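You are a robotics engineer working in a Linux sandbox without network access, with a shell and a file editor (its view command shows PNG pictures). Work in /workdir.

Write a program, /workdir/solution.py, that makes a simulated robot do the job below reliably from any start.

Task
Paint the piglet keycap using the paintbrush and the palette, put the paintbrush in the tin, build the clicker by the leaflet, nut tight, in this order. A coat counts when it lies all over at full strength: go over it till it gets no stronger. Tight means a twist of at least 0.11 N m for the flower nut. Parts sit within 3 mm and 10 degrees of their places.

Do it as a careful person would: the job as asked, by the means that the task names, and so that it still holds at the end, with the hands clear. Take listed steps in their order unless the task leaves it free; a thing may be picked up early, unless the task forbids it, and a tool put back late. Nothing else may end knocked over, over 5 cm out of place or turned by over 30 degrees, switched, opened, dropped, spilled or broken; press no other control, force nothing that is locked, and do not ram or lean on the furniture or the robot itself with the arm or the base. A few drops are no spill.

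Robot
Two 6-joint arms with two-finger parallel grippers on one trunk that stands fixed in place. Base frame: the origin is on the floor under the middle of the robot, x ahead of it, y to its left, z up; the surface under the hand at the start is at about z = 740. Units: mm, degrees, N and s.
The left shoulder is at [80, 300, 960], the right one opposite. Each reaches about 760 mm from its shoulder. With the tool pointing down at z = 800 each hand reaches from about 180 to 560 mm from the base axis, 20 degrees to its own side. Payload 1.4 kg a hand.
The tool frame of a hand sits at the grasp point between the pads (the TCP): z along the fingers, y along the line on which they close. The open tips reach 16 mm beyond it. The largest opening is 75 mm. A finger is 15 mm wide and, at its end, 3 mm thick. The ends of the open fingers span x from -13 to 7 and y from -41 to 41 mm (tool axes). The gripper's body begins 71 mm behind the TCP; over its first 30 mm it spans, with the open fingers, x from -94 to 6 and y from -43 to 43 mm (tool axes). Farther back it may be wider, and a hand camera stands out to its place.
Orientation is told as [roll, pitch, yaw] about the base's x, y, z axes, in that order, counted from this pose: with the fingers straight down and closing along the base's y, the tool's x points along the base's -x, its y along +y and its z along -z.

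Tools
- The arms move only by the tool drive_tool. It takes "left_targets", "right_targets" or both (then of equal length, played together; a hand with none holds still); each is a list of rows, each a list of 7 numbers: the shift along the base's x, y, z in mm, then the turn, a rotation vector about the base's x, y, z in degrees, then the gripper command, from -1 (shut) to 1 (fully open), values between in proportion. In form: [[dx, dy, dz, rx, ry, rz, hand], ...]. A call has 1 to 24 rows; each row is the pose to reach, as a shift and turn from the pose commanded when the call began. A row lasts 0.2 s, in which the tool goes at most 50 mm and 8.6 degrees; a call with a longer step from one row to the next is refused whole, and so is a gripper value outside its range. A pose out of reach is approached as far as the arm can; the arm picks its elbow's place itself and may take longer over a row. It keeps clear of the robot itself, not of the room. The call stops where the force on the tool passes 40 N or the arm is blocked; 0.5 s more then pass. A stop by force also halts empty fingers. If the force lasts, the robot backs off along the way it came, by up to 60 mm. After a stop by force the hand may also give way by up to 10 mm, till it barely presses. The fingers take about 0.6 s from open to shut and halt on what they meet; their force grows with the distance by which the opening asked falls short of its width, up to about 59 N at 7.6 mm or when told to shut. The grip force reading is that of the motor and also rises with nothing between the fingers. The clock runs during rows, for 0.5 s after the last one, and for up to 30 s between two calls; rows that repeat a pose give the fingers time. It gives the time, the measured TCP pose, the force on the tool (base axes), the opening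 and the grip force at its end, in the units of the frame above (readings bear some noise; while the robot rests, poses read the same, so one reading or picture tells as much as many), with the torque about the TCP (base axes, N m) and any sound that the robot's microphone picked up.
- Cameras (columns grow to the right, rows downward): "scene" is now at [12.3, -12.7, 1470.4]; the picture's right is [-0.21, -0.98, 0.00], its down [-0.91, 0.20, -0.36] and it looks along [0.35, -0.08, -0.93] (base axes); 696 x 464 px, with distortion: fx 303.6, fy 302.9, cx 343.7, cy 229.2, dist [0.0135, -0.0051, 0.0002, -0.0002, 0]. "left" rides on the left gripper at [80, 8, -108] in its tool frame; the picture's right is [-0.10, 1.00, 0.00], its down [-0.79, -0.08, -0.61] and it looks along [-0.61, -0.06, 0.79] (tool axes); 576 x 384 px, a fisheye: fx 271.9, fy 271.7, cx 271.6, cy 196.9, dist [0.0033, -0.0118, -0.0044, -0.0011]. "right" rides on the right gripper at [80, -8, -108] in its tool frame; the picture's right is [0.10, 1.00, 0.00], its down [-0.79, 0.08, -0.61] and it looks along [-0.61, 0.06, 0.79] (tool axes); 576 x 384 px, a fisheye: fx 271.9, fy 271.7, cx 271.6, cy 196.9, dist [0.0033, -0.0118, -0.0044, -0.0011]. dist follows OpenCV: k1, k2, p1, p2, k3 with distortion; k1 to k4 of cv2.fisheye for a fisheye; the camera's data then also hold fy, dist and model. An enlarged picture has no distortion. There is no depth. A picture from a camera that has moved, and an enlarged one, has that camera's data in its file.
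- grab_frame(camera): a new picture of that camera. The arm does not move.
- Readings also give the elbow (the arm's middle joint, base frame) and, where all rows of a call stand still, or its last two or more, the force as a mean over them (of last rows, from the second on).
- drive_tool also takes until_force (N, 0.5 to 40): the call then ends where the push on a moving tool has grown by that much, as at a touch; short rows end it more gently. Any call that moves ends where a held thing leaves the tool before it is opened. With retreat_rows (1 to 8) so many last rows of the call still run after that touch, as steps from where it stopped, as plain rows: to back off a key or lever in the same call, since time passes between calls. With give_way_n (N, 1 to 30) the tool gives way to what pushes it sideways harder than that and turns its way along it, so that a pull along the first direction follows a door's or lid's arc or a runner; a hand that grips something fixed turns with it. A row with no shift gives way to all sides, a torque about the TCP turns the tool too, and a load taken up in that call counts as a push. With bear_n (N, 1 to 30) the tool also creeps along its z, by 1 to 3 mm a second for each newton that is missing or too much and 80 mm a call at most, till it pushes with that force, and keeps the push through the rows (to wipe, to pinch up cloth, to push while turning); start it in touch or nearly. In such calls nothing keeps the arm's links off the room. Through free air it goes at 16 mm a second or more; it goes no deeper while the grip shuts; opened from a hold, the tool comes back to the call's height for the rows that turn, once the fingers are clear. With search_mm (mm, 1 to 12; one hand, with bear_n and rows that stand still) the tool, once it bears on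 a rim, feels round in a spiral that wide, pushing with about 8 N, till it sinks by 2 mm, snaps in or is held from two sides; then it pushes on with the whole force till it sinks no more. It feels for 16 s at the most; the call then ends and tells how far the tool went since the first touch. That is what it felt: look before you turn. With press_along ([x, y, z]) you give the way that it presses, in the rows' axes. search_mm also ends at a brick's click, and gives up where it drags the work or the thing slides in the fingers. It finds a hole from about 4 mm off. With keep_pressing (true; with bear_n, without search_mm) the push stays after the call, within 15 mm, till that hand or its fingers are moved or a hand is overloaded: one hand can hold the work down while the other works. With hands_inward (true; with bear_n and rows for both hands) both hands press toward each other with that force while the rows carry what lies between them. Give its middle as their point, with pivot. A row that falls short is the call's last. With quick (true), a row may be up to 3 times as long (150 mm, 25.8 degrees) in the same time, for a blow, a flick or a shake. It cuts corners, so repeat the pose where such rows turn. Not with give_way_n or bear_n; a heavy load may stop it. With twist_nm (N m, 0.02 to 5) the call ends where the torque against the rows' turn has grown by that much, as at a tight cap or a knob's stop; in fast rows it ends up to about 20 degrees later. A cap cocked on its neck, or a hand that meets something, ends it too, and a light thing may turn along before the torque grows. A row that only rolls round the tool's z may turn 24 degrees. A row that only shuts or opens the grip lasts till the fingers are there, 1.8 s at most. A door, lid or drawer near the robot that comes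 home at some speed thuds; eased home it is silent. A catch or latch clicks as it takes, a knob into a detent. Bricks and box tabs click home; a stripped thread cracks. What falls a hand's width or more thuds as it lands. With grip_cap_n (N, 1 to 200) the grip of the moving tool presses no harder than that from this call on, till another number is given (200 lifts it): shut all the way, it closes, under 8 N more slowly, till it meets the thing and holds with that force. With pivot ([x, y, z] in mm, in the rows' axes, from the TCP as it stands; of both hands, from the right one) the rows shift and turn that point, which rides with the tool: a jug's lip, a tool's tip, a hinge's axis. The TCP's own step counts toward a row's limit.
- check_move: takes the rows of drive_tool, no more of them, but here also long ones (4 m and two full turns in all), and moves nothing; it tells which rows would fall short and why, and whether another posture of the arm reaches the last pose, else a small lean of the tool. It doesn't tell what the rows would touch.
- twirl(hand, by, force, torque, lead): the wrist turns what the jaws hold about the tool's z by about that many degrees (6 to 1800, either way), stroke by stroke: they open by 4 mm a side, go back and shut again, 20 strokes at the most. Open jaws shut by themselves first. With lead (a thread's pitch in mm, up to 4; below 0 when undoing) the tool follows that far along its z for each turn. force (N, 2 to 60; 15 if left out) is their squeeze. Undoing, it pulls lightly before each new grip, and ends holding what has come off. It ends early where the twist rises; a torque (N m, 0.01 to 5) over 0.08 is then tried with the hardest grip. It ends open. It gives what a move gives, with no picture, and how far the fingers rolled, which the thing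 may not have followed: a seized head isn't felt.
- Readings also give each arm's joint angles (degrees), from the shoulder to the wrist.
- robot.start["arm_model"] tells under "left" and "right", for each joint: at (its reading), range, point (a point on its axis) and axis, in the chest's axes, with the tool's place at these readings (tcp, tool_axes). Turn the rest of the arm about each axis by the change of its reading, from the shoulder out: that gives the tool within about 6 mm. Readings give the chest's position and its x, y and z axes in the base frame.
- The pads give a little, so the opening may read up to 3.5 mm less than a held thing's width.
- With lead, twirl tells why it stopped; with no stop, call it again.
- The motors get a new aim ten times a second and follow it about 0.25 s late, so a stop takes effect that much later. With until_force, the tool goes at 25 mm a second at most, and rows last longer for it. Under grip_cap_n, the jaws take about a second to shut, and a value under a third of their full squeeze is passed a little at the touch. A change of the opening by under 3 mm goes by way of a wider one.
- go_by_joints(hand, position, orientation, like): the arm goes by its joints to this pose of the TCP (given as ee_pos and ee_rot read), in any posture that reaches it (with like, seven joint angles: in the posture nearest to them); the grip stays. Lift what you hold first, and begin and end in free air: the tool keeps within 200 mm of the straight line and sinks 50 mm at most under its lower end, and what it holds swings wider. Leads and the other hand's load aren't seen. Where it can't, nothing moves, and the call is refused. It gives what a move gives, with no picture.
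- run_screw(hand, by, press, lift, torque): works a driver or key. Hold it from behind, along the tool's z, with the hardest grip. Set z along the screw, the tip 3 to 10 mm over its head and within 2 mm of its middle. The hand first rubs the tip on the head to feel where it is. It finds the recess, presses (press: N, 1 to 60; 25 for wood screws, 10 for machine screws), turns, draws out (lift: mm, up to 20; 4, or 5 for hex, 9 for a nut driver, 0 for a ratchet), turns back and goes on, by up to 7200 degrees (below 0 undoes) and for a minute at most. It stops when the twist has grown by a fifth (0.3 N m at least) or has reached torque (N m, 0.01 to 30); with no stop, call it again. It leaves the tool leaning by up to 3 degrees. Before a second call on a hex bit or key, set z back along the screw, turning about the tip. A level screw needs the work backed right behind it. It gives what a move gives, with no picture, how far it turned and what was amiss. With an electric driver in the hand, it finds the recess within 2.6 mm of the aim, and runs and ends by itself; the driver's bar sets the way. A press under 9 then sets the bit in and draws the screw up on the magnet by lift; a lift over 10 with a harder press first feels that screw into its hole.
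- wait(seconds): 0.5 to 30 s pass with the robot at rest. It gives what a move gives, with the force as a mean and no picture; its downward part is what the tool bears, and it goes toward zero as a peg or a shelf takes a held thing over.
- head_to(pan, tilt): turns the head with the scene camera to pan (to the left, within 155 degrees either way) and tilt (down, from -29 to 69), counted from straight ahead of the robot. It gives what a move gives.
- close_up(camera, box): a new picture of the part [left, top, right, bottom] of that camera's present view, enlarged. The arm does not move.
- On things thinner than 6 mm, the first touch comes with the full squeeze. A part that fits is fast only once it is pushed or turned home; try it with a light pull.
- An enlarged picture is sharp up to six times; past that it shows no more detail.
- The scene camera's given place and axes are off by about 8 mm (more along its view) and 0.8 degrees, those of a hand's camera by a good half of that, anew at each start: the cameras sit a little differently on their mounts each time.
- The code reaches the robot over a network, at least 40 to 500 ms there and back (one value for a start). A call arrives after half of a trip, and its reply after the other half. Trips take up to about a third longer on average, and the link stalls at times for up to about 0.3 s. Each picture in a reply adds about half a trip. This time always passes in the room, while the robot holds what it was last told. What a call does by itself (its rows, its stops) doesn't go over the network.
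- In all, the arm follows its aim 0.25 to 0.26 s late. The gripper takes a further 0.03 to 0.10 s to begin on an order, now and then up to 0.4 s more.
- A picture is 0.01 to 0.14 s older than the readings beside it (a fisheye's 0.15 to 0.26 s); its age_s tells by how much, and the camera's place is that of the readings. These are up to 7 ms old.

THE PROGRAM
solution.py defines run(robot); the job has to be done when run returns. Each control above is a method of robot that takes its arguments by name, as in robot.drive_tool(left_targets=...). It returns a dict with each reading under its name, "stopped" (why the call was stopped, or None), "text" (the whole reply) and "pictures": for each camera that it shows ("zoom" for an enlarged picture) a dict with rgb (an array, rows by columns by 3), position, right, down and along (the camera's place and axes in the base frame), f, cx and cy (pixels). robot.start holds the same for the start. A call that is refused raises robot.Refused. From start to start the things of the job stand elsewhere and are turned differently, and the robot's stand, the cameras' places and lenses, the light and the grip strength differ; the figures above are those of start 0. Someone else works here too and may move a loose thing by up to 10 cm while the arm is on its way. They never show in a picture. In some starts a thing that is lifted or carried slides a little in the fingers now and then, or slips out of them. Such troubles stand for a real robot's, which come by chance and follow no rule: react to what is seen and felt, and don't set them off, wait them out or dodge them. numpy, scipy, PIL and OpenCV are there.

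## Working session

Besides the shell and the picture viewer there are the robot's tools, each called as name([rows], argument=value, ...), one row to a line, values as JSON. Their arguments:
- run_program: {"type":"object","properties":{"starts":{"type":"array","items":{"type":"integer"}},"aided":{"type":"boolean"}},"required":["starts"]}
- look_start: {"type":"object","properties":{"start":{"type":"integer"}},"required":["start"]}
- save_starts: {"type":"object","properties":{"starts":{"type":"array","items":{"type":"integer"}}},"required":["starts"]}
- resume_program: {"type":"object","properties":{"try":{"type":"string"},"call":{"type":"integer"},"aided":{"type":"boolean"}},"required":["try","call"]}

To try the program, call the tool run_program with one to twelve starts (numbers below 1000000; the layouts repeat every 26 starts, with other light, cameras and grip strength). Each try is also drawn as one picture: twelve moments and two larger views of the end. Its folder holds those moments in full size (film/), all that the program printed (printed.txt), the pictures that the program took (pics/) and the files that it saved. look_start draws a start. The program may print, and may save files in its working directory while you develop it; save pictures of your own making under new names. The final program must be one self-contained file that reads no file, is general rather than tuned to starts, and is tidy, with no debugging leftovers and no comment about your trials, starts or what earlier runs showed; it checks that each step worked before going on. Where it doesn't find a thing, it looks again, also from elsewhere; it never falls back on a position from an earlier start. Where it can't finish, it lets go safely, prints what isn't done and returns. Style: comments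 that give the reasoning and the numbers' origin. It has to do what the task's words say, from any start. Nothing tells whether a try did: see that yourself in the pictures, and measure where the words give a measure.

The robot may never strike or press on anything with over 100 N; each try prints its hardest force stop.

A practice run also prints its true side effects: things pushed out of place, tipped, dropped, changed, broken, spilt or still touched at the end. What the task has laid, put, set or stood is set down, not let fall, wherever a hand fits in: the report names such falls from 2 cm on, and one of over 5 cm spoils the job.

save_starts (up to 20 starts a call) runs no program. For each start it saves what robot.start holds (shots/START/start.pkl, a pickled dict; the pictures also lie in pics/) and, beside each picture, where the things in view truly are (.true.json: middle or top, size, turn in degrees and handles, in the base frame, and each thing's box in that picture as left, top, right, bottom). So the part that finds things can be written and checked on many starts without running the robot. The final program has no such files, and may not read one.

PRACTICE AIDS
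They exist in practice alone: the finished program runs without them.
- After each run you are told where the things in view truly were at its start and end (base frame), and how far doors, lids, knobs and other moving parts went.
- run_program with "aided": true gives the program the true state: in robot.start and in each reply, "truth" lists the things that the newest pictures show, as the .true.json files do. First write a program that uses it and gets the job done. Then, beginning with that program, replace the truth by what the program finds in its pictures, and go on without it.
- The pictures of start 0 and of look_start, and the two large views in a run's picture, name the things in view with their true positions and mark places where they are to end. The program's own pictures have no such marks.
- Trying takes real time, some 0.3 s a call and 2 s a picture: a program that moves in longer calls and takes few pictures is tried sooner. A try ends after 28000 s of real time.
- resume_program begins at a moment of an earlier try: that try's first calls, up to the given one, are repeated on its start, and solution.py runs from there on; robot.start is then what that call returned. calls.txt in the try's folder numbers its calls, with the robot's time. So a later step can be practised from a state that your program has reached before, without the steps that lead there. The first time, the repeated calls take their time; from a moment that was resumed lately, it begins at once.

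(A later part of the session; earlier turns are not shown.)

```bash
cd /workdir && ls -la . src dev
```

```text
.:
total 48
drwxr-xr-x  9 agent agent 4096 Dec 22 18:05 .
drwxr-xr-x 22 root  root  4096 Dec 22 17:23 ..
drwxr-xr-x  2 agent agent 4096 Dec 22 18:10 dev
drwxr-xr-x  2 agent agent 4096 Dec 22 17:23 pics
drwxr-xr-x 22 agent agent 4096 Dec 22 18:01 runs
drwxr-xr-x 34 agent agent 4096 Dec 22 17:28 shots
-rw-r--r--  1 agent agent 6553 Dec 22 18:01 solution.py
drwxr-xr-x  2 agent agent 4096 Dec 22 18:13 src
drwxr-xr-x  3 agent agent 4096 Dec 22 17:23 start0
drwxr-xr-x  2 agent agent 4096 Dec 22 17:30 view

dev:
total 23584
drwxr-xr-x 2 agent agent     4096 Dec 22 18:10 .
drwxr-xr-x 9 agent agent     4096 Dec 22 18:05 ..
-rw-r--r-- 1 agent agent 24041092 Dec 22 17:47 caps.pkl
-rw-r--r-- 1 agent agent     1315 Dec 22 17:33 e1.py
-rw-r--r-- 1 agent agent     1670 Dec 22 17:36 e2.py
-rw-r--r-- 1 agent agent     2078 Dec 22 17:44 e3.py
-rw-r--r-- 1 agent agent     1970 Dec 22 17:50 e4.py
-rw-r--r-- 1 agent agent      950 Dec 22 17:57 e5.py
-rw-r--r-- 1 agent agent     1313 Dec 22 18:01 e6.py
-rw-r--r-- 1 agent agent     8082 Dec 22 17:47 fit0.py
-rw-r--r-- 1 agent agent     5240 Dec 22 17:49 lib.py
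-rw-r--r-- 1 agent agent      893 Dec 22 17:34 sheet.py
-rw-r--r-- 1 agent agent      969 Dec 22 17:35 t1.py
-rw-r--r-- 1 agent agent      677 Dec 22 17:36 t2.py
-rw-r--r-- 1 agent agent     1342 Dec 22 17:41 t3.py
-rw-r--r-- 1 agent agent     1586 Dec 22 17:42 t4.py
-rw-r--r-- 1 agent agent     1637 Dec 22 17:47 t5.py
-rw-r--r-- 1 agent agent     3936 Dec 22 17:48 t6.py
-rw-r--r-- 1 agent agent     1094 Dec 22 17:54 t7.py
-rw-r--r-- 1 agent agent      896 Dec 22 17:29 tab.py
-rw-r--r-- 1 agent agent      991 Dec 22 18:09 u1.py
-rw-r--r-- 1 agent agent     2121 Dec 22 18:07 u2.py
-rw-r--r-- 1 agent agent     2300 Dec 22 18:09 u3.py
-rw-r--r-- 1 agent agent     1558 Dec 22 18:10 u4.py
-rw-r--r-- 1 agent agent     2199 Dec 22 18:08 v.py

src:
total 72
drwxr-xr-x 2 agent agent  4096 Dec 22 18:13 .
drwxr-xr-x 9 agent agent  4096 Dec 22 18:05 ..
-rw-r--r-- 1 agent agent  4292 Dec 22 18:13 p1_geometry.py
-rw-r--r-- 1 agent agent 13733 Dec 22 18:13 p2_shapes.py
-rw-r--r-- 1 agent agent 12275 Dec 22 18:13 p3_vision.py
-rw-r--r-- 1 agent agent 12879 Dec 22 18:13 p4_senses.py
-rw-r--r-- 1 agent agent  9933 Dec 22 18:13 p5_motion.py
```

```bash
cd /workdir && cat src/p1_geometry.py src/p2_shapes.py
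```

```text
"""Paint the piglet keycap, lay the brush in the tin and build the clicker.

HEADER
"""
import itertools

import cv2
import numpy as np
from scipy.ndimage import gaussian_filter1d

TABLE_Z = 740.0
SIDE = {"left": 1.0, "right": -1.0}


class Trouble(Exception):
    """Something went wrong in a step, which may be tried again; the text says what."""


# ---------------------------------------------------------------------------------------------
# Poses (4 x 4 matrices; mm and degrees)
# ---------------------------------------------------------------------------------------------

def turn(vector):
    """The 4 x 4 turn about a rotation vector."""
    pose = np.eye(4)
    pose[:3, :3] = cv2.Rodrigues(np.radians(np.asarray(vector, float)))[0]
    return pose


def rx(angle):
    return turn((angle, 0, 0))


def ry(angle):
    return turn((0, angle, 0))


def rz(angle):
    return turn((0, 0, angle))


def at(x, y, z):
    pose = np.eye(4)
    pose[:3, 3] = x, y, z
    return pose


def up(height):
    return at(0, 0, height)


def on_table(x, y, yaw):
    return at(x, y, TABLE_Z) @ rz(yaw)


def inv(pose):
    return np.linalg.inv(pose)


def apply(pose, points):
    return np.asarray(points, float) @ pose[:3, :3].T + pose[:3, 3]


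def to_pose(six):
    """A shift and a rotation vector as a pose."""
    return at(*six[:3]) @ turn(six[3:])


def to_six(pose):
    return np.r_[pose[:3, 3], np.degrees(cv2.Rodrigues(pose[:3, :3].copy())[0][:, 0])]


def gap(start, end):
    """Where `end` lies in the frame of `start`."""
    return to_six(inv(start) @ end)


def shift_between(start, end):
    """The shift and turn in the base's axes, as drive_tool takes them."""
    return np.r_[end[:3, 3] - start[:3, 3], to_six(end @ inv(start))[3:]]


def yaw_of(pose):
    return np.degrees(np.arctan2(pose[1, 0], pose[0, 0]))


def tilt_of(pose):
    return np.degrees(np.arccos(np.clip(pose[2, 2], -1, 1)))


def norm(vectors):
    return np.linalg.norm(vectors, axis=-1)


def unit(vectors):
    return vectors / (norm(vectors)[..., None] + 1e-12)


# ---------------------------------------------------------------------------------------------
# Arm kinematics. The lengths are those of robot.start["arm_model"]. The joints are counted as
# swing, shoulder, elbow, wrist pitch, wrist tilt and roll, alike for both arms.
# ---------------------------------------------------------------------------------------------

DOWN = np.diag([-1.0, 1.0, -1.0, 1.0])      # the tool with its fingers straight down
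SHOULDER_OUT, UPPER_ARM, FOREARM, ELBOW_BEND, WRIST_DROP = 20.0, 264.0, 252.24, 13.76, 74.3
WRIST_TO_TCP = at(44.0, 0.0, 166.0)


def arm_root(side):
    return at(60.0, 300.0 * SIDE[side], 960.0)


def arm_frames(side, q):
    """The frames of the elbow, the wrist's pitch joint and the tool."""
    elbow = arm_root(side) @ rz(q[0]) @ at(SHOULDER_OUT, 0, 0) @ ry(q[1]) @ up(UPPER_ARM)
    wrist = elbow @ ry(q[2] - ELBOW_BEND) @ up(FOREARM) @ ry(q[3] + ELBOW_BEND - 180)
    return elbow, wrist, wrist @ up(-WRIST_DROP) @ rx(q[4]) @ rz(q[5]) @ DOWN @ WRIST_TO_TCP


def forward(side, q):
    return arm_frames(side, q)[2]


def inverse(side, tool):
    """The joint angles with the elbow up; out of reach, the arm is stretched."""
    wrist = inv(arm_root(side)) @ tool @ inv(WRIST_TO_TCP) @ DOWN
    swing = np.degrees(np.arctan2(wrist[1, 3], wrist[0, 3]))
    m = rz(-swing) @ wrist
    pitch = np.arctan2(m[0, 2], m[2, 2])
    out = m[0, 3] - SHOULDER_OUT + WRIST_DROP * np.sin(pitch)
    high = m[2, 3] + WRIST_DROP * np.cos(pitch)
    cosine = (out ** 2 + high ** 2 - UPPER_ARM ** 2 - FOREARM ** 2) / (2 * UPPER_ARM * FOREARM)
    cosine = min(1.0, max(-1.0, cosine))
    bend = np.arccos(cosine)
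    shoulder = np.degrees(np.arctan2(out, high)
                          - np.arctan2(FOREARM * np.sin(bend), UPPER_ARM + FOREARM * cosine))
    elbow = np.degrees(bend) + ELBOW_BEND
    return np.array([swing, shoulder, elbow, np.degrees(pitch) + 180 - shoulder - elbow,
                     np.degrees(np.arcsin(-m[1, 2])), np.degrees(np.arctan2(m[1, 0], m[1, 1]))])


def joint_room(q):
    """Degrees left to the nearest joint limit; an elbow under 30 is too nearly straight."""
    return min(q[2] - 30, 175 - q[2], 88 - abs(q[3]), 88 - abs(q[4]), 118 - abs(q[5]))


# ---------------------------------------------------------------------------------------------
# The things as the cameras see them. Each has its frame at the middle of its underside, x along
# its length. All sizes are measured on the parts in enlarged pictures.
# ---------------------------------------------------------------------------------------------

SECTION_POINTS = 12


class Shape:
    """A thing's outline as short edge pieces.

    A piece has a direction and a cross-section; the point of the section that stands out
    farthest as seen from the camera lies on the outline. `contrast` is the mix of red, green and
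    blue that is higher inside the outline than outside. Solids hide the pieces of lower layers.
    """

    def __init__(self):
        self.sections = np.zeros((0, SECTION_POINTS, 3))
        self.directions = np.zeros((0, 3))
        self.contrasts = np.zeros((0, 3))
        self.layers = np.zeros(0)
        self.solids = []

    def add_pieces(self, sections, directions, contrast, layer):
        if contrast is None:
            return
        count = len(sections)
        pick = np.linspace(0, sections.shape[1] - 1, SECTION_POINTS).round().astype(int)
        self.sections = np.concatenate([self.sections, sections[:, pick]])
        self.directions = np.vstack([self.directions, np.broadcast_to(directions, (count, 3))])
        self.contrasts = np.vstack([self.contrasts, np.tile(contrast, (count, 1))])
        self.layers = np.r_[self.layers, np.full(count, layer)]

    def add_slab(self, outline, low, high, contrast, layer=0, top=0.0, foot=0.0, walls=False):
        """An outline drawn up from low to high, with its top and foot edges rounded."""
        along = unit(np.roll(outline, -1, 0) - np.roll(outline, 1, 0))
        inward = np.cross((0, 0, 1), along)
        arc = np.linspace(0, np.pi / 2, SECTION_POINTS // 2)
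        inset = np.r_[foot * (1 - np.cos(arc)), top * (1 - np.cos(arc))]
        height = np.r_[low + foot * (1 - np.sin(arc)), high - top * (1 - np.sin(arc))]
        sections = outline[:, None] + inward[:, None] * inset[:, None]
        sections[..., 2] = height
        self.add_pieces(sections, along, contrast, layer)
        self.solids.append((sections[:, [0, 5, 6, 9, 11]].reshape(-1, 3), layer))
        if walls:
            # Tall, narrow parts show mostly their upright edges.
            heading = np.radians(np.arange(15, 360, 30))
            outermost = outline[(outline[:, :2] @ [np.cos(heading), np.sin(heading)]).argmax(0)]
            rings = np.array([outermost + (0, 0, z) for z in np.arange(low + 1, high - top, 1.5)])
            for way in (1, -1):
                self.add_pieces(rings, (0, 0, way), contrast, layer)
        return self

    def add_rim(self, outline, height, contrast, layer=0):
        """A flat outline that hides nothing: a hole's mouth or a patch of colour."""
        along = unit(np.roll(outline, -1, 0) - np.roll(outline, 1, 0))
        self.add_pieces(outline[:, None] + (0, 0, height), along, contrast, layer)
        return self

    def add_dome(self, middle, a, b, angle, height, contrast):
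        around = np.linspace(0, 2 * np.pi, int(8 + 3 * (a + b)), endpoint=False)[:, None]
        rise = np.linspace(0, 1.3, SECTION_POINTS)
        sections = np.stack(np.broadcast_arrays(a * np.cos(around) * np.cos(rise),
                                                b * np.sin(around) * np.cos(rise),
                                                height * np.sin(rise)), -1)
        along = unit(np.c_[-a * np.sin(around), b * np.cos(around), 0 * around])
        self.add_pieces(apply(at(*middle) @ rz(angle), sections), apply(rz(angle), along),
                        contrast, 0)

    def add_line(self, start, end, contrast, spacing=1.5):
        """A straight edge, with the thing on its left as the camera sees it."""
        start, end = np.array(start, float), np.array(end, float)
        points = np.linspace(start, end, max(4, int(norm(end - start) / spacing)))[1:-1]
        self.add_pieces(points[:, None], unit(end - start), contrast, 0)

    def add_rod(self, xs, radii, contrast):
        """A round rod along x."""
        x = np.arange(xs[0] + 1, xs[-1] - 0.9, 2.0)
        radius = np.interp(x, xs, radii)[:, None]
        arc = np.radians(np.linspace(-55, 55, SECTION_POINTS))
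        for way in (1, -1):
            sections = np.stack(np.broadcast_arrays(x[:, None], -way * radius * np.cos(arc),
                                                    radius * np.sin(arc)), -1)
            self.add_pieces(sections, (way, 0, 0), contrast, 0)

    def add_shape(self, other, pose, layer=0, edges=True):
        if edges:
            self.sections = np.concatenate([self.sections, apply(pose, other.sections)])
            self.directions = np.vstack([self.directions, other.directions @ pose[:3, :3].T])
            self.contrasts = np.vstack([self.contrasts, other.contrasts])
            self.layers = np.r_[self.layers, other.layers + layer]
        self.solids += [(apply(pose, points), own + layer) for points, own in other.solids]
        return self

    def points(self):
        return self.sections.reshape(-1, 3)


def rounded(length, width, radius, spacing, x=0.0):
    """Evenly spaced points round a rectangle with rounded corners, anticlockwise."""
    angle = np.radians(np.concatenate([np.linspace(a, a + 90, 16) for a in (0, 90, 180, 270)]))
    corner = np.repeat([(1, 1), (-1, 1), (-1, -1), (1, -1)], 16, 0)
    path = (corner * (length / 2 - radius, width / 2 - radius)
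            + radius * np.c_[np.cos(angle), np.sin(angle)])
    path = np.vstack([path, path[0]])
    run = np.r_[0, np.cumsum(norm(np.diff(path, axis=0)))]
    where = np.linspace(0, run[-1], 4 * int(run[-1] / spacing / 4 + 1), endpoint=False)
    return np.c_[x + np.interp(where, run, path[:, 0]), np.interp(where, run, path[:, 1]),
                 0 * where]


# Contrasts against the blue table; each is about nil for the table's own colour, so that a
# shadow's edge does not count.
PALE, GREEN, YELLOW, RED = (1, 0, -0.6), (0, 1, -0.85), (0.5, 0.5, -0.7), (1, -0.5, -0.2)
DARK, RED_ON_PALE, HANDLE = (-0.33, -0.33, -0.33), (0, -0.5, -0.5), (1, -0.7, -0.3)

SWITCH_X = (-78.0, -40.0, -2.0, 36.0)
STUD_X = 85.0
BASE_TOP, HOUSING_TOP, STEM_TOP, STUD_TOP = 16.0, 26.0, 38.0, 35.7
COVER_HEIGHT, CAP_HEIGHT, NUT_HEIGHT = 8.0, 13.5, 14.0
BRUSH_RADIUS, BRUSH_TIP = 4.4, 97.0         # the tip from the middle
POOL_X = -30.5                              # the pink pool in the palette

# The leaflet's order from the far end to the nut, every face with its top to the base's +y.
CAPS = ("hen", "cow", "panda", "piglet")

# The raised marks of each face: x (mirrored where not nil), y, half axes, angle, height and how
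# much they darken the green channel.
FACES = {
    "hen": [(4.0, 8.4, 2.5, 3.7, -23, 1.55, 1), (0, 9.2, 2.24, 4.1, 0, 1.8, 1),
            (1.2, -8.0, 1.24, 2.2, 0, 0.75, 1), (5.5, -1.0, 1.44, 1.66, 0, 0.8, 1),
            (0, -3.4, 2.94, 2.34, 0, 1.4, 0.35)],
    "cow": [(10.1, 6.9, 4.4, 3.05, 42, 1.7, 1), (4.6, 0.5, 1.15, 1.32, 0, 0.8, 1)],
    "panda": [(8.5, 1.0, 4.3, 3.2, -35, 1.25, 1), (0, -2.5, 1.93, 1.35, 0, 0.8, 1),
              (3.0, 8.0, 1.14, 1.14, 0, 0.8, 1), (0, 8.5, 1.15, 1.53, 0, 0.8, 1)],
    "piglet": [(6.0, 1.0, 1.12, 1.3, 0, 0.75, 1), (0, -4.0, 4.3, 3.15, 0, 1.2, 0.45),
               (0, 9.0, 2.9, 1.6, 0, 1.0, 0.45)],
}


def face_marks(animal):
    for x, y, a, b, angle, height, ink in FACES[animal]:
        for mirror in (1, -1) if x else (1,):
            yield mirror * x, y, a, b, mirror * angle, height, ink


def cap_shape(animal=None):
    shape = Shape().add_slab(rounded(29, 29, 4.5, 1.0), 0, CAP_HEIGHT, PALE, top=2.8)
    for x, y, a, b, angle, height, _ in face_marks(animal) if animal else ():
        shape.add_dome((x, y, CAP_HEIGHT), a, b, angle, height, RED_ON_PALE)
    return shape


def switches_shape(low=BASE_TOP):
    """The housings from the height `low` up, their stems and the stud."""
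    shape = Shape()
    for x in SWITCH_X:
        shape.add_slab(rounded(15.6, 15.6, 1, 2, x), low, HOUSING_TOP, (0, -1, 0), 1, top=1,
                       walls=low < HOUSING_TOP - 3)
        shape.add_slab(rounded(6.5, 6.5, 0.5, 1.2, x), HOUSING_TOP, STEM_TOP, (1, -1, 0), 2,
                       top=0.5, walls=True)
    return shape


def base_shape():
    shape = switches_shape()
    shape.add_slab(rounded(215, 48, 10, 3), 0, BASE_TOP, GREEN, top=2, foot=1.5)
    return shape.add_slab(rounded(6, 6, 3, 1.2, STUD_X), 24.5, STUD_TOP, (1, -1, 0.3), 1,
                          top=1.5, walls=True)


def cover_shape(holes=True):
    shape = Shape().add_slab(rounded(211, 44, 9, 3), 0, COVER_HEIGHT, YELLOW, top=0.8)
    if holes:
        for x in SWITCH_X:
            shape.add_rim(rounded(17.3, 17.3, 0.1, 2, x), COVER_HEIGHT, (-0.6, -0.6, 0.4))
        shape.add_rim(rounded(7.6, 7.6, 3.8, 1.2, STUD_X), COVER_HEIGHT, (-0.6, -0.6, 0.4))
    return shape


def nut_shape():
    """Five lobes, one of them along +x, on a narrow collar that is hidden from above."""
    around = np.linspace(0, 2 * np.pi, 80, endpoint=False)
    reach = 12.88 + 0.92 * np.cos(5 * around)
    outline = np.c_[reach * np.cos(around), reach * np.sin(around), 0 * around]
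    shape = Shape().add_slab(outline, 3.6, NUT_HEIGHT, RED, top=0.4, foot=0.4)
    return shape.add_rim(rounded(6.86, 6.86, 3.43, 1), NUT_HEIGHT, (-1, -0.3, -0.3))


def brush_shape():
    """The red handle and the ferrule, the tip toward +x."""
    shape = Shape()
    shape.add_rod((-100, -75, -50, -25, 0, 25, 53), (2.5, 3.2, 3.7, 4.0, 4.3, 4.4, 4.3), HANDLE)
    shape.add_rod((53, 83), (4.3, 3.0), PALE)
    shape.add_line((53, -3, 3), (53, 3, 3), HANDLE, 0.6)
    shape.add_line((-100, 2, 0), (-100, -2, 0), HANDLE, 0.6)
    return Shape().add_shape(shape, up(BRUSH_RADIUS))


def palette_shape():
    shape = Shape().add_slab(rounded(126, 72, 6, 3), 0, 10, PALE, top=1)
    return shape.add_rim(rounded(44, 52, 16.5, 3, POOL_X), 4, (1, -1, 0))


def leaflet_shape():
    """The sheet, from the middle of its foot; it leans away along +x."""
    shape, top = Shape(), (LEAFLET_LEAN * 265, 0, 265)
    shape.add_line((0, 210, 0), (0, -210, 0), PALE, 6)
    shape.add_line((0, -210, 0), np.multiply(top, 0.3) + (0, -210, 0), PALE, 6)
    shape.add_line(np.multiply(top, 0.3) + (0, 210, 0), (0, 210, 0), PALE, 6)
    return shape


LEAFLET_LEAN = 0.5      # mm back for each mm up


class Kind:
    """What is known of a thing beforehand.

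    size is its box. It is searched for by its patches (length, width, middle along x, colours),
    turned by each of yaws; they look the same if the thing lies in one of the ways `others`.
    The thing itself looks the same after a turn by `period`. Its underside lies at one of the
    heights `lifts` over the table.
    """

    def __init__(self, shape, size, patches, yaws, others=(rz(0),), period=360, lifts=(0.0,)):
        self.shape, self.size, self.patches, self.yaws = shape, np.array(size, float), patches, yaws
        self.others, self.period, self.lifts = others, period, lifts

    def corners(self):
        return np.array(list(itertools.product((-0.5, 0.5), (-0.5, 0.5), (0, 1)))) * self.size


EITHER_WAY = (rz(0), rz(180))
REDS = ["pink", "rose", "red"]
KINDS = {
    "base": Kind(base_shape(), (215, 48, STEM_TOP), [(215, 48, 0, ["green"])], range(0, 180, 4),
                 EITHER_WAY),
    "cover": Kind(cover_shape(), (211, 44, COVER_HEIGHT), [(211, 44, 0, ["yellow", "wood"])],
                  range(0, 180, 4), EITHER_WAY),
    "leaflet": Kind(leaflet_shape(), (60, 420, 0), [(30, 420, 15, ["white"])], range(-20, 21, 2)),
    "tin": Kind(Shape().add_rim(rounded(250, 70, 8.4, 4), 18, PALE), (250, 70, 18),
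                [(250, 70, 0, ["white"])], range(0, 180, 4), period=180),
    "palette": Kind(palette_shape(), (126, 72, 10),
                    [(126, 72, 0, ["white", "pink"]), (40, 46, POOL_X, REDS)], range(0, 360, 8)),
    # The brush lies on its rest, in the tin or on the table.
    "brush": Kind(brush_shape(), (200, 9, 9), [(153, 6, -23.5, REDS)], range(0, 180, 3),
                  [at(x, 0, 0) @ way for x in (-8, 0, 8) for way in (rz(0), rz(180) @ at(47, 0, 0))],
                  lifts=(17.6, 0.0)),
    "nut": Kind(nut_shape(), (27.6, 27.6, NUT_HEIGHT), [(23, 23, 0, REDS)], (0,),
                [rz(angle) for angle in (0, 18, 36, 54)], period=72),
    **{animal: Kind(cap_shape(animal), (29, 29, CAP_HEIGHT + 1.5),
                    [(29, 29, 0, ["white", "pink", "rose"])], range(0, 90, 15)) for animal in CAPS},
}
BLANK_CAP = cap_shape()

# Cross-sections of a finger from its tip back: z, the rear edge's x and the thickness. The edge
# on the camera's side runs straight.
FINGER = [(15.6, -5.0, 3.0), (-11.0, -27.0, 7.7), (-40.4, -72.0, 20.0), (-66.0, -90.0, 26.0)]
FINGER_FRONT = 6.3


def finger_solids(width):
    """Both fingers as convex pieces in the tool's frame."""
    return [np.array([(x, way * (width / 2 + y), z) for z, rear, thick in sections
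                      for x in (FINGER_FRONT, rear) for y in (0, thick)])
            for way in (1, -1) for sections in zip(FINGER, FINGER[1:])]


def fingers_shape(width):
    """The edges that outline the open fingers in the hand's own camera."""
    shape = Shape()
    for way in (1, -1):
        inner = [(rear, way * width / 2, z) for z, rear, _ in FINGER[1::-1]]
        outer = [(FINGER_FRONT, way * (width / 2 + thick), z) for z, _, thick in FINGER[:3]]
        path = (inner + [(FINGER_FRONT, way * width / 2, FINGER[0][0])] + outer)[::-way]
        for start, end in zip(path, path[1:]):
            shape.add_line(start, end, DARK, norm(np.subtract(start, end)) / 12)
    return shape
```

```bash
cd /workdir && cat src/p3_vision.py
```

```text
# ---------------------------------------------------------------------------------------------
# Pictures: search by colour, then fit the outline to a fraction of a pixel
# ---------------------------------------------------------------------------------------------

TABLE_RGB = np.array([85.0, 122.0, 160.0], np.float32)

# Hues as (ln red/green, ln blue/green), counted from the table's, in the scene camera. The hand
# cameras show all hues a third stronger.
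HUES = {"table": (0, 0), "white": (0.21, -0.17), "pink": (0.55, -0.03), "rose": (0.9, -0.01),
        "red": (1.4, -0.08), "green": (-0.07, -0.27), "yellow": (0.4, -1.0), "wood": (0.5, -0.52)}
HAND_SATURATION = 1.33


class View:
    """One picture, balanced so that the table has the same colour in every light."""

    def __init__(self, data, saturation=1.0):
        self.f, self.fy = data["f"], data.get("fy", data["f"])
        self.middle = np.array([data["cx"], data["cy"]]) - 0.5      # pixel centres are at .5
        self.model, self.dist = data.get("model"), data.get("dist")
        left, _, right = np.linalg.svd(np.array([data["right"], data["down"], data["along"]]).T)
        self.given = at(*data["position"])
        self.given[:3, :3] = left @ right
        rgb = np.asarray(data["rgb"], np.float32)
        few = rgb[::4, ::4].reshape(-1, 3)
        # The table is the bluest large area in any picture of the work.
        blueness = np.log((few[:, 2] + 15) / (few[:, 0] + 15)) - (few[:, 1] > 1.05 * few[:, 2])
        table = few[np.abs(blueness - np.percentile(blueness, 95, method="nearest")) < 0.08]
        self.rgb = rgb * (TABLE_RGB / np.maximum(np.median(table, axis=0), 20))
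        self.saturation = saturation
        self.size = np.array(rgb.shape[1::-1])

    def project(self, points):
        """Pixels of points given in the camera's frame."""
        flat, k = points[..., :2], self.dist
        if self.model == "fisheye":
            off = norm(flat) + 1e-9
            angle = np.arctan2(off, points[..., 2])
            held = np.minimum(angle, 1.5) ** 2
            flat = flat * (angle * np.polyval([*k[::-1], 1], held) / off)[..., None]
        else:
            flat = flat / np.maximum(points[..., 2:], 1.0)
            if self.model:
                held = np.minimum(norm(flat) ** 2, 2.5)[..., None]
                flat = flat * (1 + held * (k[0] + held * k[1]))
        return flat * (self.f, self.fy) + self.middle

    def shows(self, pixels, margin=3):
        return ((pixels > margin) & (pixels < self.size - 1 - margin)).all(-1)

    def sample(self, pixels):
        return cv2.remap(self.rgb, pixels.astype(np.float32), None, cv2.INTER_LINEAR)

    def plan(self, pose, half, step):
        """The xy plane of `pose` (camera's frame) seen square on: rows along x, columns y."""
        x, y = np.meshgrid(*(np.arange(-h, h + 1e-6, step) for h in half), indexing="ij")
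        points = np.stack([x, y, 0 * x], -1)
        return self.sample(self.project(apply(pose, points))), points

    def colours(self, rgb):
        """Each pixel's nearest hue; what is too dark to tell (the robot, holes) has no name."""
        log = (np.log(rgb + 4) - np.log(TABLE_RGB + 4)) / self.saturation
        red, blue = log[..., 0] - log[..., 1], log[..., 2] - log[..., 1]
        nearest = np.argmin([np.hypot(red - r, blue - b) for r, b in HUES.values()], 0)
        names = np.array(list(HUES))[nearest]
        return np.where(rgb.max(-1) < np.where(names == "white", 75, 45), "", names)


def search(view, camera, kind, middle, half, count, lift=0.0):
    """Places on the table, best first, that have the thing's colours with table all round.

    The table round it tells a thing from its drawing on the leaflet. Hidden pixels count
    neither way.
    """
    step, band = (3.0, 15.0) if kind.size[0] * kind.size[1] > 9000 else (2.0, 10.0)
    height = lift + min(0.7 * kind.size[2], 16)
    rgb, points = view.plan(inv(camera) @ at(*middle, TABLE_Z + height), half, step)
    names = view.colours(rgb)
    table = (names == "table").astype(np.float32)
    maps = [np.isin(names, colours) - table for *_, colours in kind.patches]
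    reach = int((norm(kind.size[:2]) / 2 + band) / step) + 1
    grid = np.stack(np.meshgrid(*[np.arange(-reach, reach + 1) * step] * 2, indexing="ij"), -1)
    best, best_yaw = np.full(names.shape, -1.0), np.zeros(names.shape)
    for yaw in kind.yaws:
        local, score = grid @ rz(yaw)[:2, :2], 0
        for (length, width, x, _), colour_map in zip(kind.patches, maps):
            outside = (np.abs(local - (x, 0)) - (length / 2, width / 2)).max(-1)
            inner, outer = outside < 0, (outside > step) & (outside < band + step)
            if not kind.size[2]:
                outer &= local[..., 0] < x + length / 2     # the leaflet goes on behind its foot
            weights = (0.6 * inner / inner.sum() - 0.4 * outer / outer.sum()) / len(maps)
            score += cv2.filter2D(colour_map, -1, weights.astype(np.float32),
                                  borderType=cv2.BORDER_CONSTANT)
        best_yaw[score > best] = yaw
        best = np.maximum(best, score)
    for _ in range(count):
        peak = np.unravel_index(best.argmax(), best.shape)
        if best[peak] < 0.35:
            return
        yield up(lift) @ on_table(*(middle + points[peak][:2]), best_yaw[peak])
        best[norm(points - points[peak]) < max(25, 0.4 * kind.size.max())] = -1


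class Fit:
    """A thing's pose in the camera's frame, found by laying its outline on the picture's edges.

    `spread` is how far the true pose may lie from the guess (six numbers, the thing's axes).
    `screens` are convex solids in the camera's frame that may hide a part of the thing.
    `share` is the part of the visible outline that was found, `seen` the part that is visible.
    """

    def __init__(self, view, shape, guess, spread, reach=4.0, screens=()):
        self.view, self.shape, self.pose = view, shape, guess
        self.share, self.seen, self.count = 0.0, 0.0, 0
        self.covariance = np.diag(np.square(spread))
        scale = view.f / norm(apply(guess, shape.sections[:, 0])).min()         # pixels a mm
        last = max(2.5, 0.6 * scale)
        reaches = [max(last, reach * scale)]
        while reaches[-1] > last:
            reaches.append(max(last, 0.62 * reaches[-1]))
        prior = np.diag(1 / np.square(spread))
        for round_, pixels in enumerate(reaches + [last]):
            if round_ % 3 == 0 or round_ == len(reaches):
                hidden = self.hidden_layers(screens, scale)
            points, normals, edges, visible = self.find_edges(pixels, hidden)
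            if len(points) < 8:
                return
            for _ in range(3):
                miss, slope = self.misses(points, normals, edges)
                typical = max(0.4, 1.5 * np.median(np.abs(miss)), (pixels - last) / 4)
                # Neighbouring pieces err alike, so all of them count as some 30 measurements.
                weight = min(1, 30 / len(points)) / (typical ** 2 + miss ** 2)
                information = slope.T @ (slope * weight[:, None]) + prior
                pull = slope.T @ (weight * miss) + prior @ gap(guess, self.pose)
                self.pose = self.pose @ to_pose(-np.linalg.solve(information, pull))
        self.count = int((np.abs(miss) < 0.35 * last).sum())
        self.share, self.seen = self.count / visible, visible / len(shape.layers)
        self.covariance = np.linalg.inv(information)
        self.debug = points, edges, miss  #D

    def hidden_layers(self, screens, scale):
        """For each pixel, the highest layer that covers it."""
        layers = np.zeros(self.view.size[::-1], np.uint8)
        solids = [(apply(self.pose, points), layer) for points, layer in self.shape.solids if layer]
        solids += [(points, 99) for points in screens]
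        for points, layer in sorted(solids, key=lambda solid: solid[1]):
            hull = cv2.convexHull(np.clip(self.view.project(points), -9000, 9000).astype(np.int32))
            cv2.fillConvexPoly(layers, hull, layer)
            cv2.polylines(layers, [hull], True, layer, int(4 + scale * (3 if layer == 99 else 1)))
        return layers

    def find_edges(self, reach, hidden):
        """For each visible piece, the strongest step of its contrast across the outline."""
        view, shape = self.view, self.shape
        sight = shape.sections.mean(1) - inv(self.pose)[:3, 3]
        outward = np.cross(sight, shape.directions)
        outermost = np.einsum("nkc,nc->nk", shape.sections, outward).argmax(1)
        points = shape.sections[np.arange(len(sight)), outermost]
        pixels = view.project(apply(self.pose, points))
        along = unit(view.project(apply(self.pose, points + 0.05 * shape.directions)) - pixels)
        column, row = np.clip(pixels, 0, view.size - 1).astype(int).T
        visible = view.shows(pixels) & (hidden[row, column] <= shape.layers)
        if visible.sum() < 8:
            return (), (), (), 0
        points, pixels, along = points[visible], pixels[visible], along[visible]
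        normals = np.c_[-along[:, 1], along[:, 0]]
        step = max(0.5, reach / 24)
        offsets = np.arange(-int(reach / step) - 6, int(reach / step) + 7) * step
        across = pixels[:, None] + offsets[:, None] * normals[:, None]
        rgb = sum(view.sample(across + k * 2 * step * along[:, None]) for k in (-1, 0, 1)) / 3
        profile = np.einsum("nkc,nc->nk", rgb, shape.contrasts[visible])
        drop = -gaussian_filter1d(profile, 2.0, axis=1, order=1, mode="nearest")
        drop[~view.shows(across, 2)] = 0
        peak = (drop * np.exp(-0.5 * (offsets / reach) ** 2))[:, 6:-6].argmax(1) + 6
        before, top, after = (drop[np.arange(len(peak)), peak + k] for k in (-1, 0, 1))
        found = (top > 1.0) & (top >= before) & (top >= after)
        offset = offsets[peak] + step * (before - after) / np.minimum(
            2 * (before - 2 * top + after), -1e-6)
        edges = pixels + offset[:, None] * normals
        return points[found], normals[found], edges[found], visible.sum()

    def misses(self, points, normals, edges):
        """Pixels by which each piece misses its edge, and how that changes with the pose."""
        def miss_of(moved):
            return ((self.view.project(apply(self.pose, moved)) - edges) * normals).sum(1)

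        miss = miss_of(points)
        slope = np.stack([miss_of(points + 0.01 * axis) - miss for axis in np.eye(3)], 1) / 0.01
        return miss, np.c_[slope, np.radians(np.cross(points, slope))]


def read_face(view, pose):
    """The animal on the cap at `pose` (camera's frame), the face's turn and how well it matches."""
    rgb, points = view.plan(pose @ up(CAP_HEIGHT + 0.6), (12, 12), 0.25)
    ink = cv2.GaussianBlur(np.maximum(1 - rgb[..., 1] / (np.median(rgb[..., 1]) + 1), 0), (0, 0), 3)
    matches = []
    for animal, angle in itertools.product(CAPS, (0, 90, 180, 270)):
        drawing = np.zeros(ink.shape, np.float32)
        for x, y, a, b, slant, _, strength in face_marks(animal):
            local = apply(inv(rz(angle) @ at(x, y, 0) @ rz(slant)), points)
            drawing[norm(local[..., :2] / (a, b)) < 1] = strength
        match = np.corrcoef(ink.ravel(), cv2.GaussianBlur(drawing, (0, 0), 3).ravel())[0, 1]
        matches.append((np.nan_to_num(match), animal, angle))
    match, animal, angle = max(matches)
    return animal, angle, match


def identify(view, name, kind, guess, spread, reach, screens):
    """Fit a place that `search` found in each way that the thing may lie; the name and best fit.

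    Caps are told apart by their faces, so the name may be that of another cap.
    """
    if name in CAPS:
        body = max((Fit(view, BLANK_CAP, guess @ rz(angle), spread, reach, screens)
                    for angle in (0, -20, 20)), key=lambda fit: fit.share)
        animal, angle, match = read_face(view, body.pose)
        fit = Fit(view, KINDS[animal].shape, body.pose @ rz(angle), spread, 1.0, screens)
        fit.match = match  #D
        if match < 0.6:
            fit.share = 0.0
        return animal, fit
    fits = [Fit(view, kind.shape, guess @ other, spread, reach, screens) for other in kind.others]
    return name, max(fits, key=lambda fit: fit.share)
```

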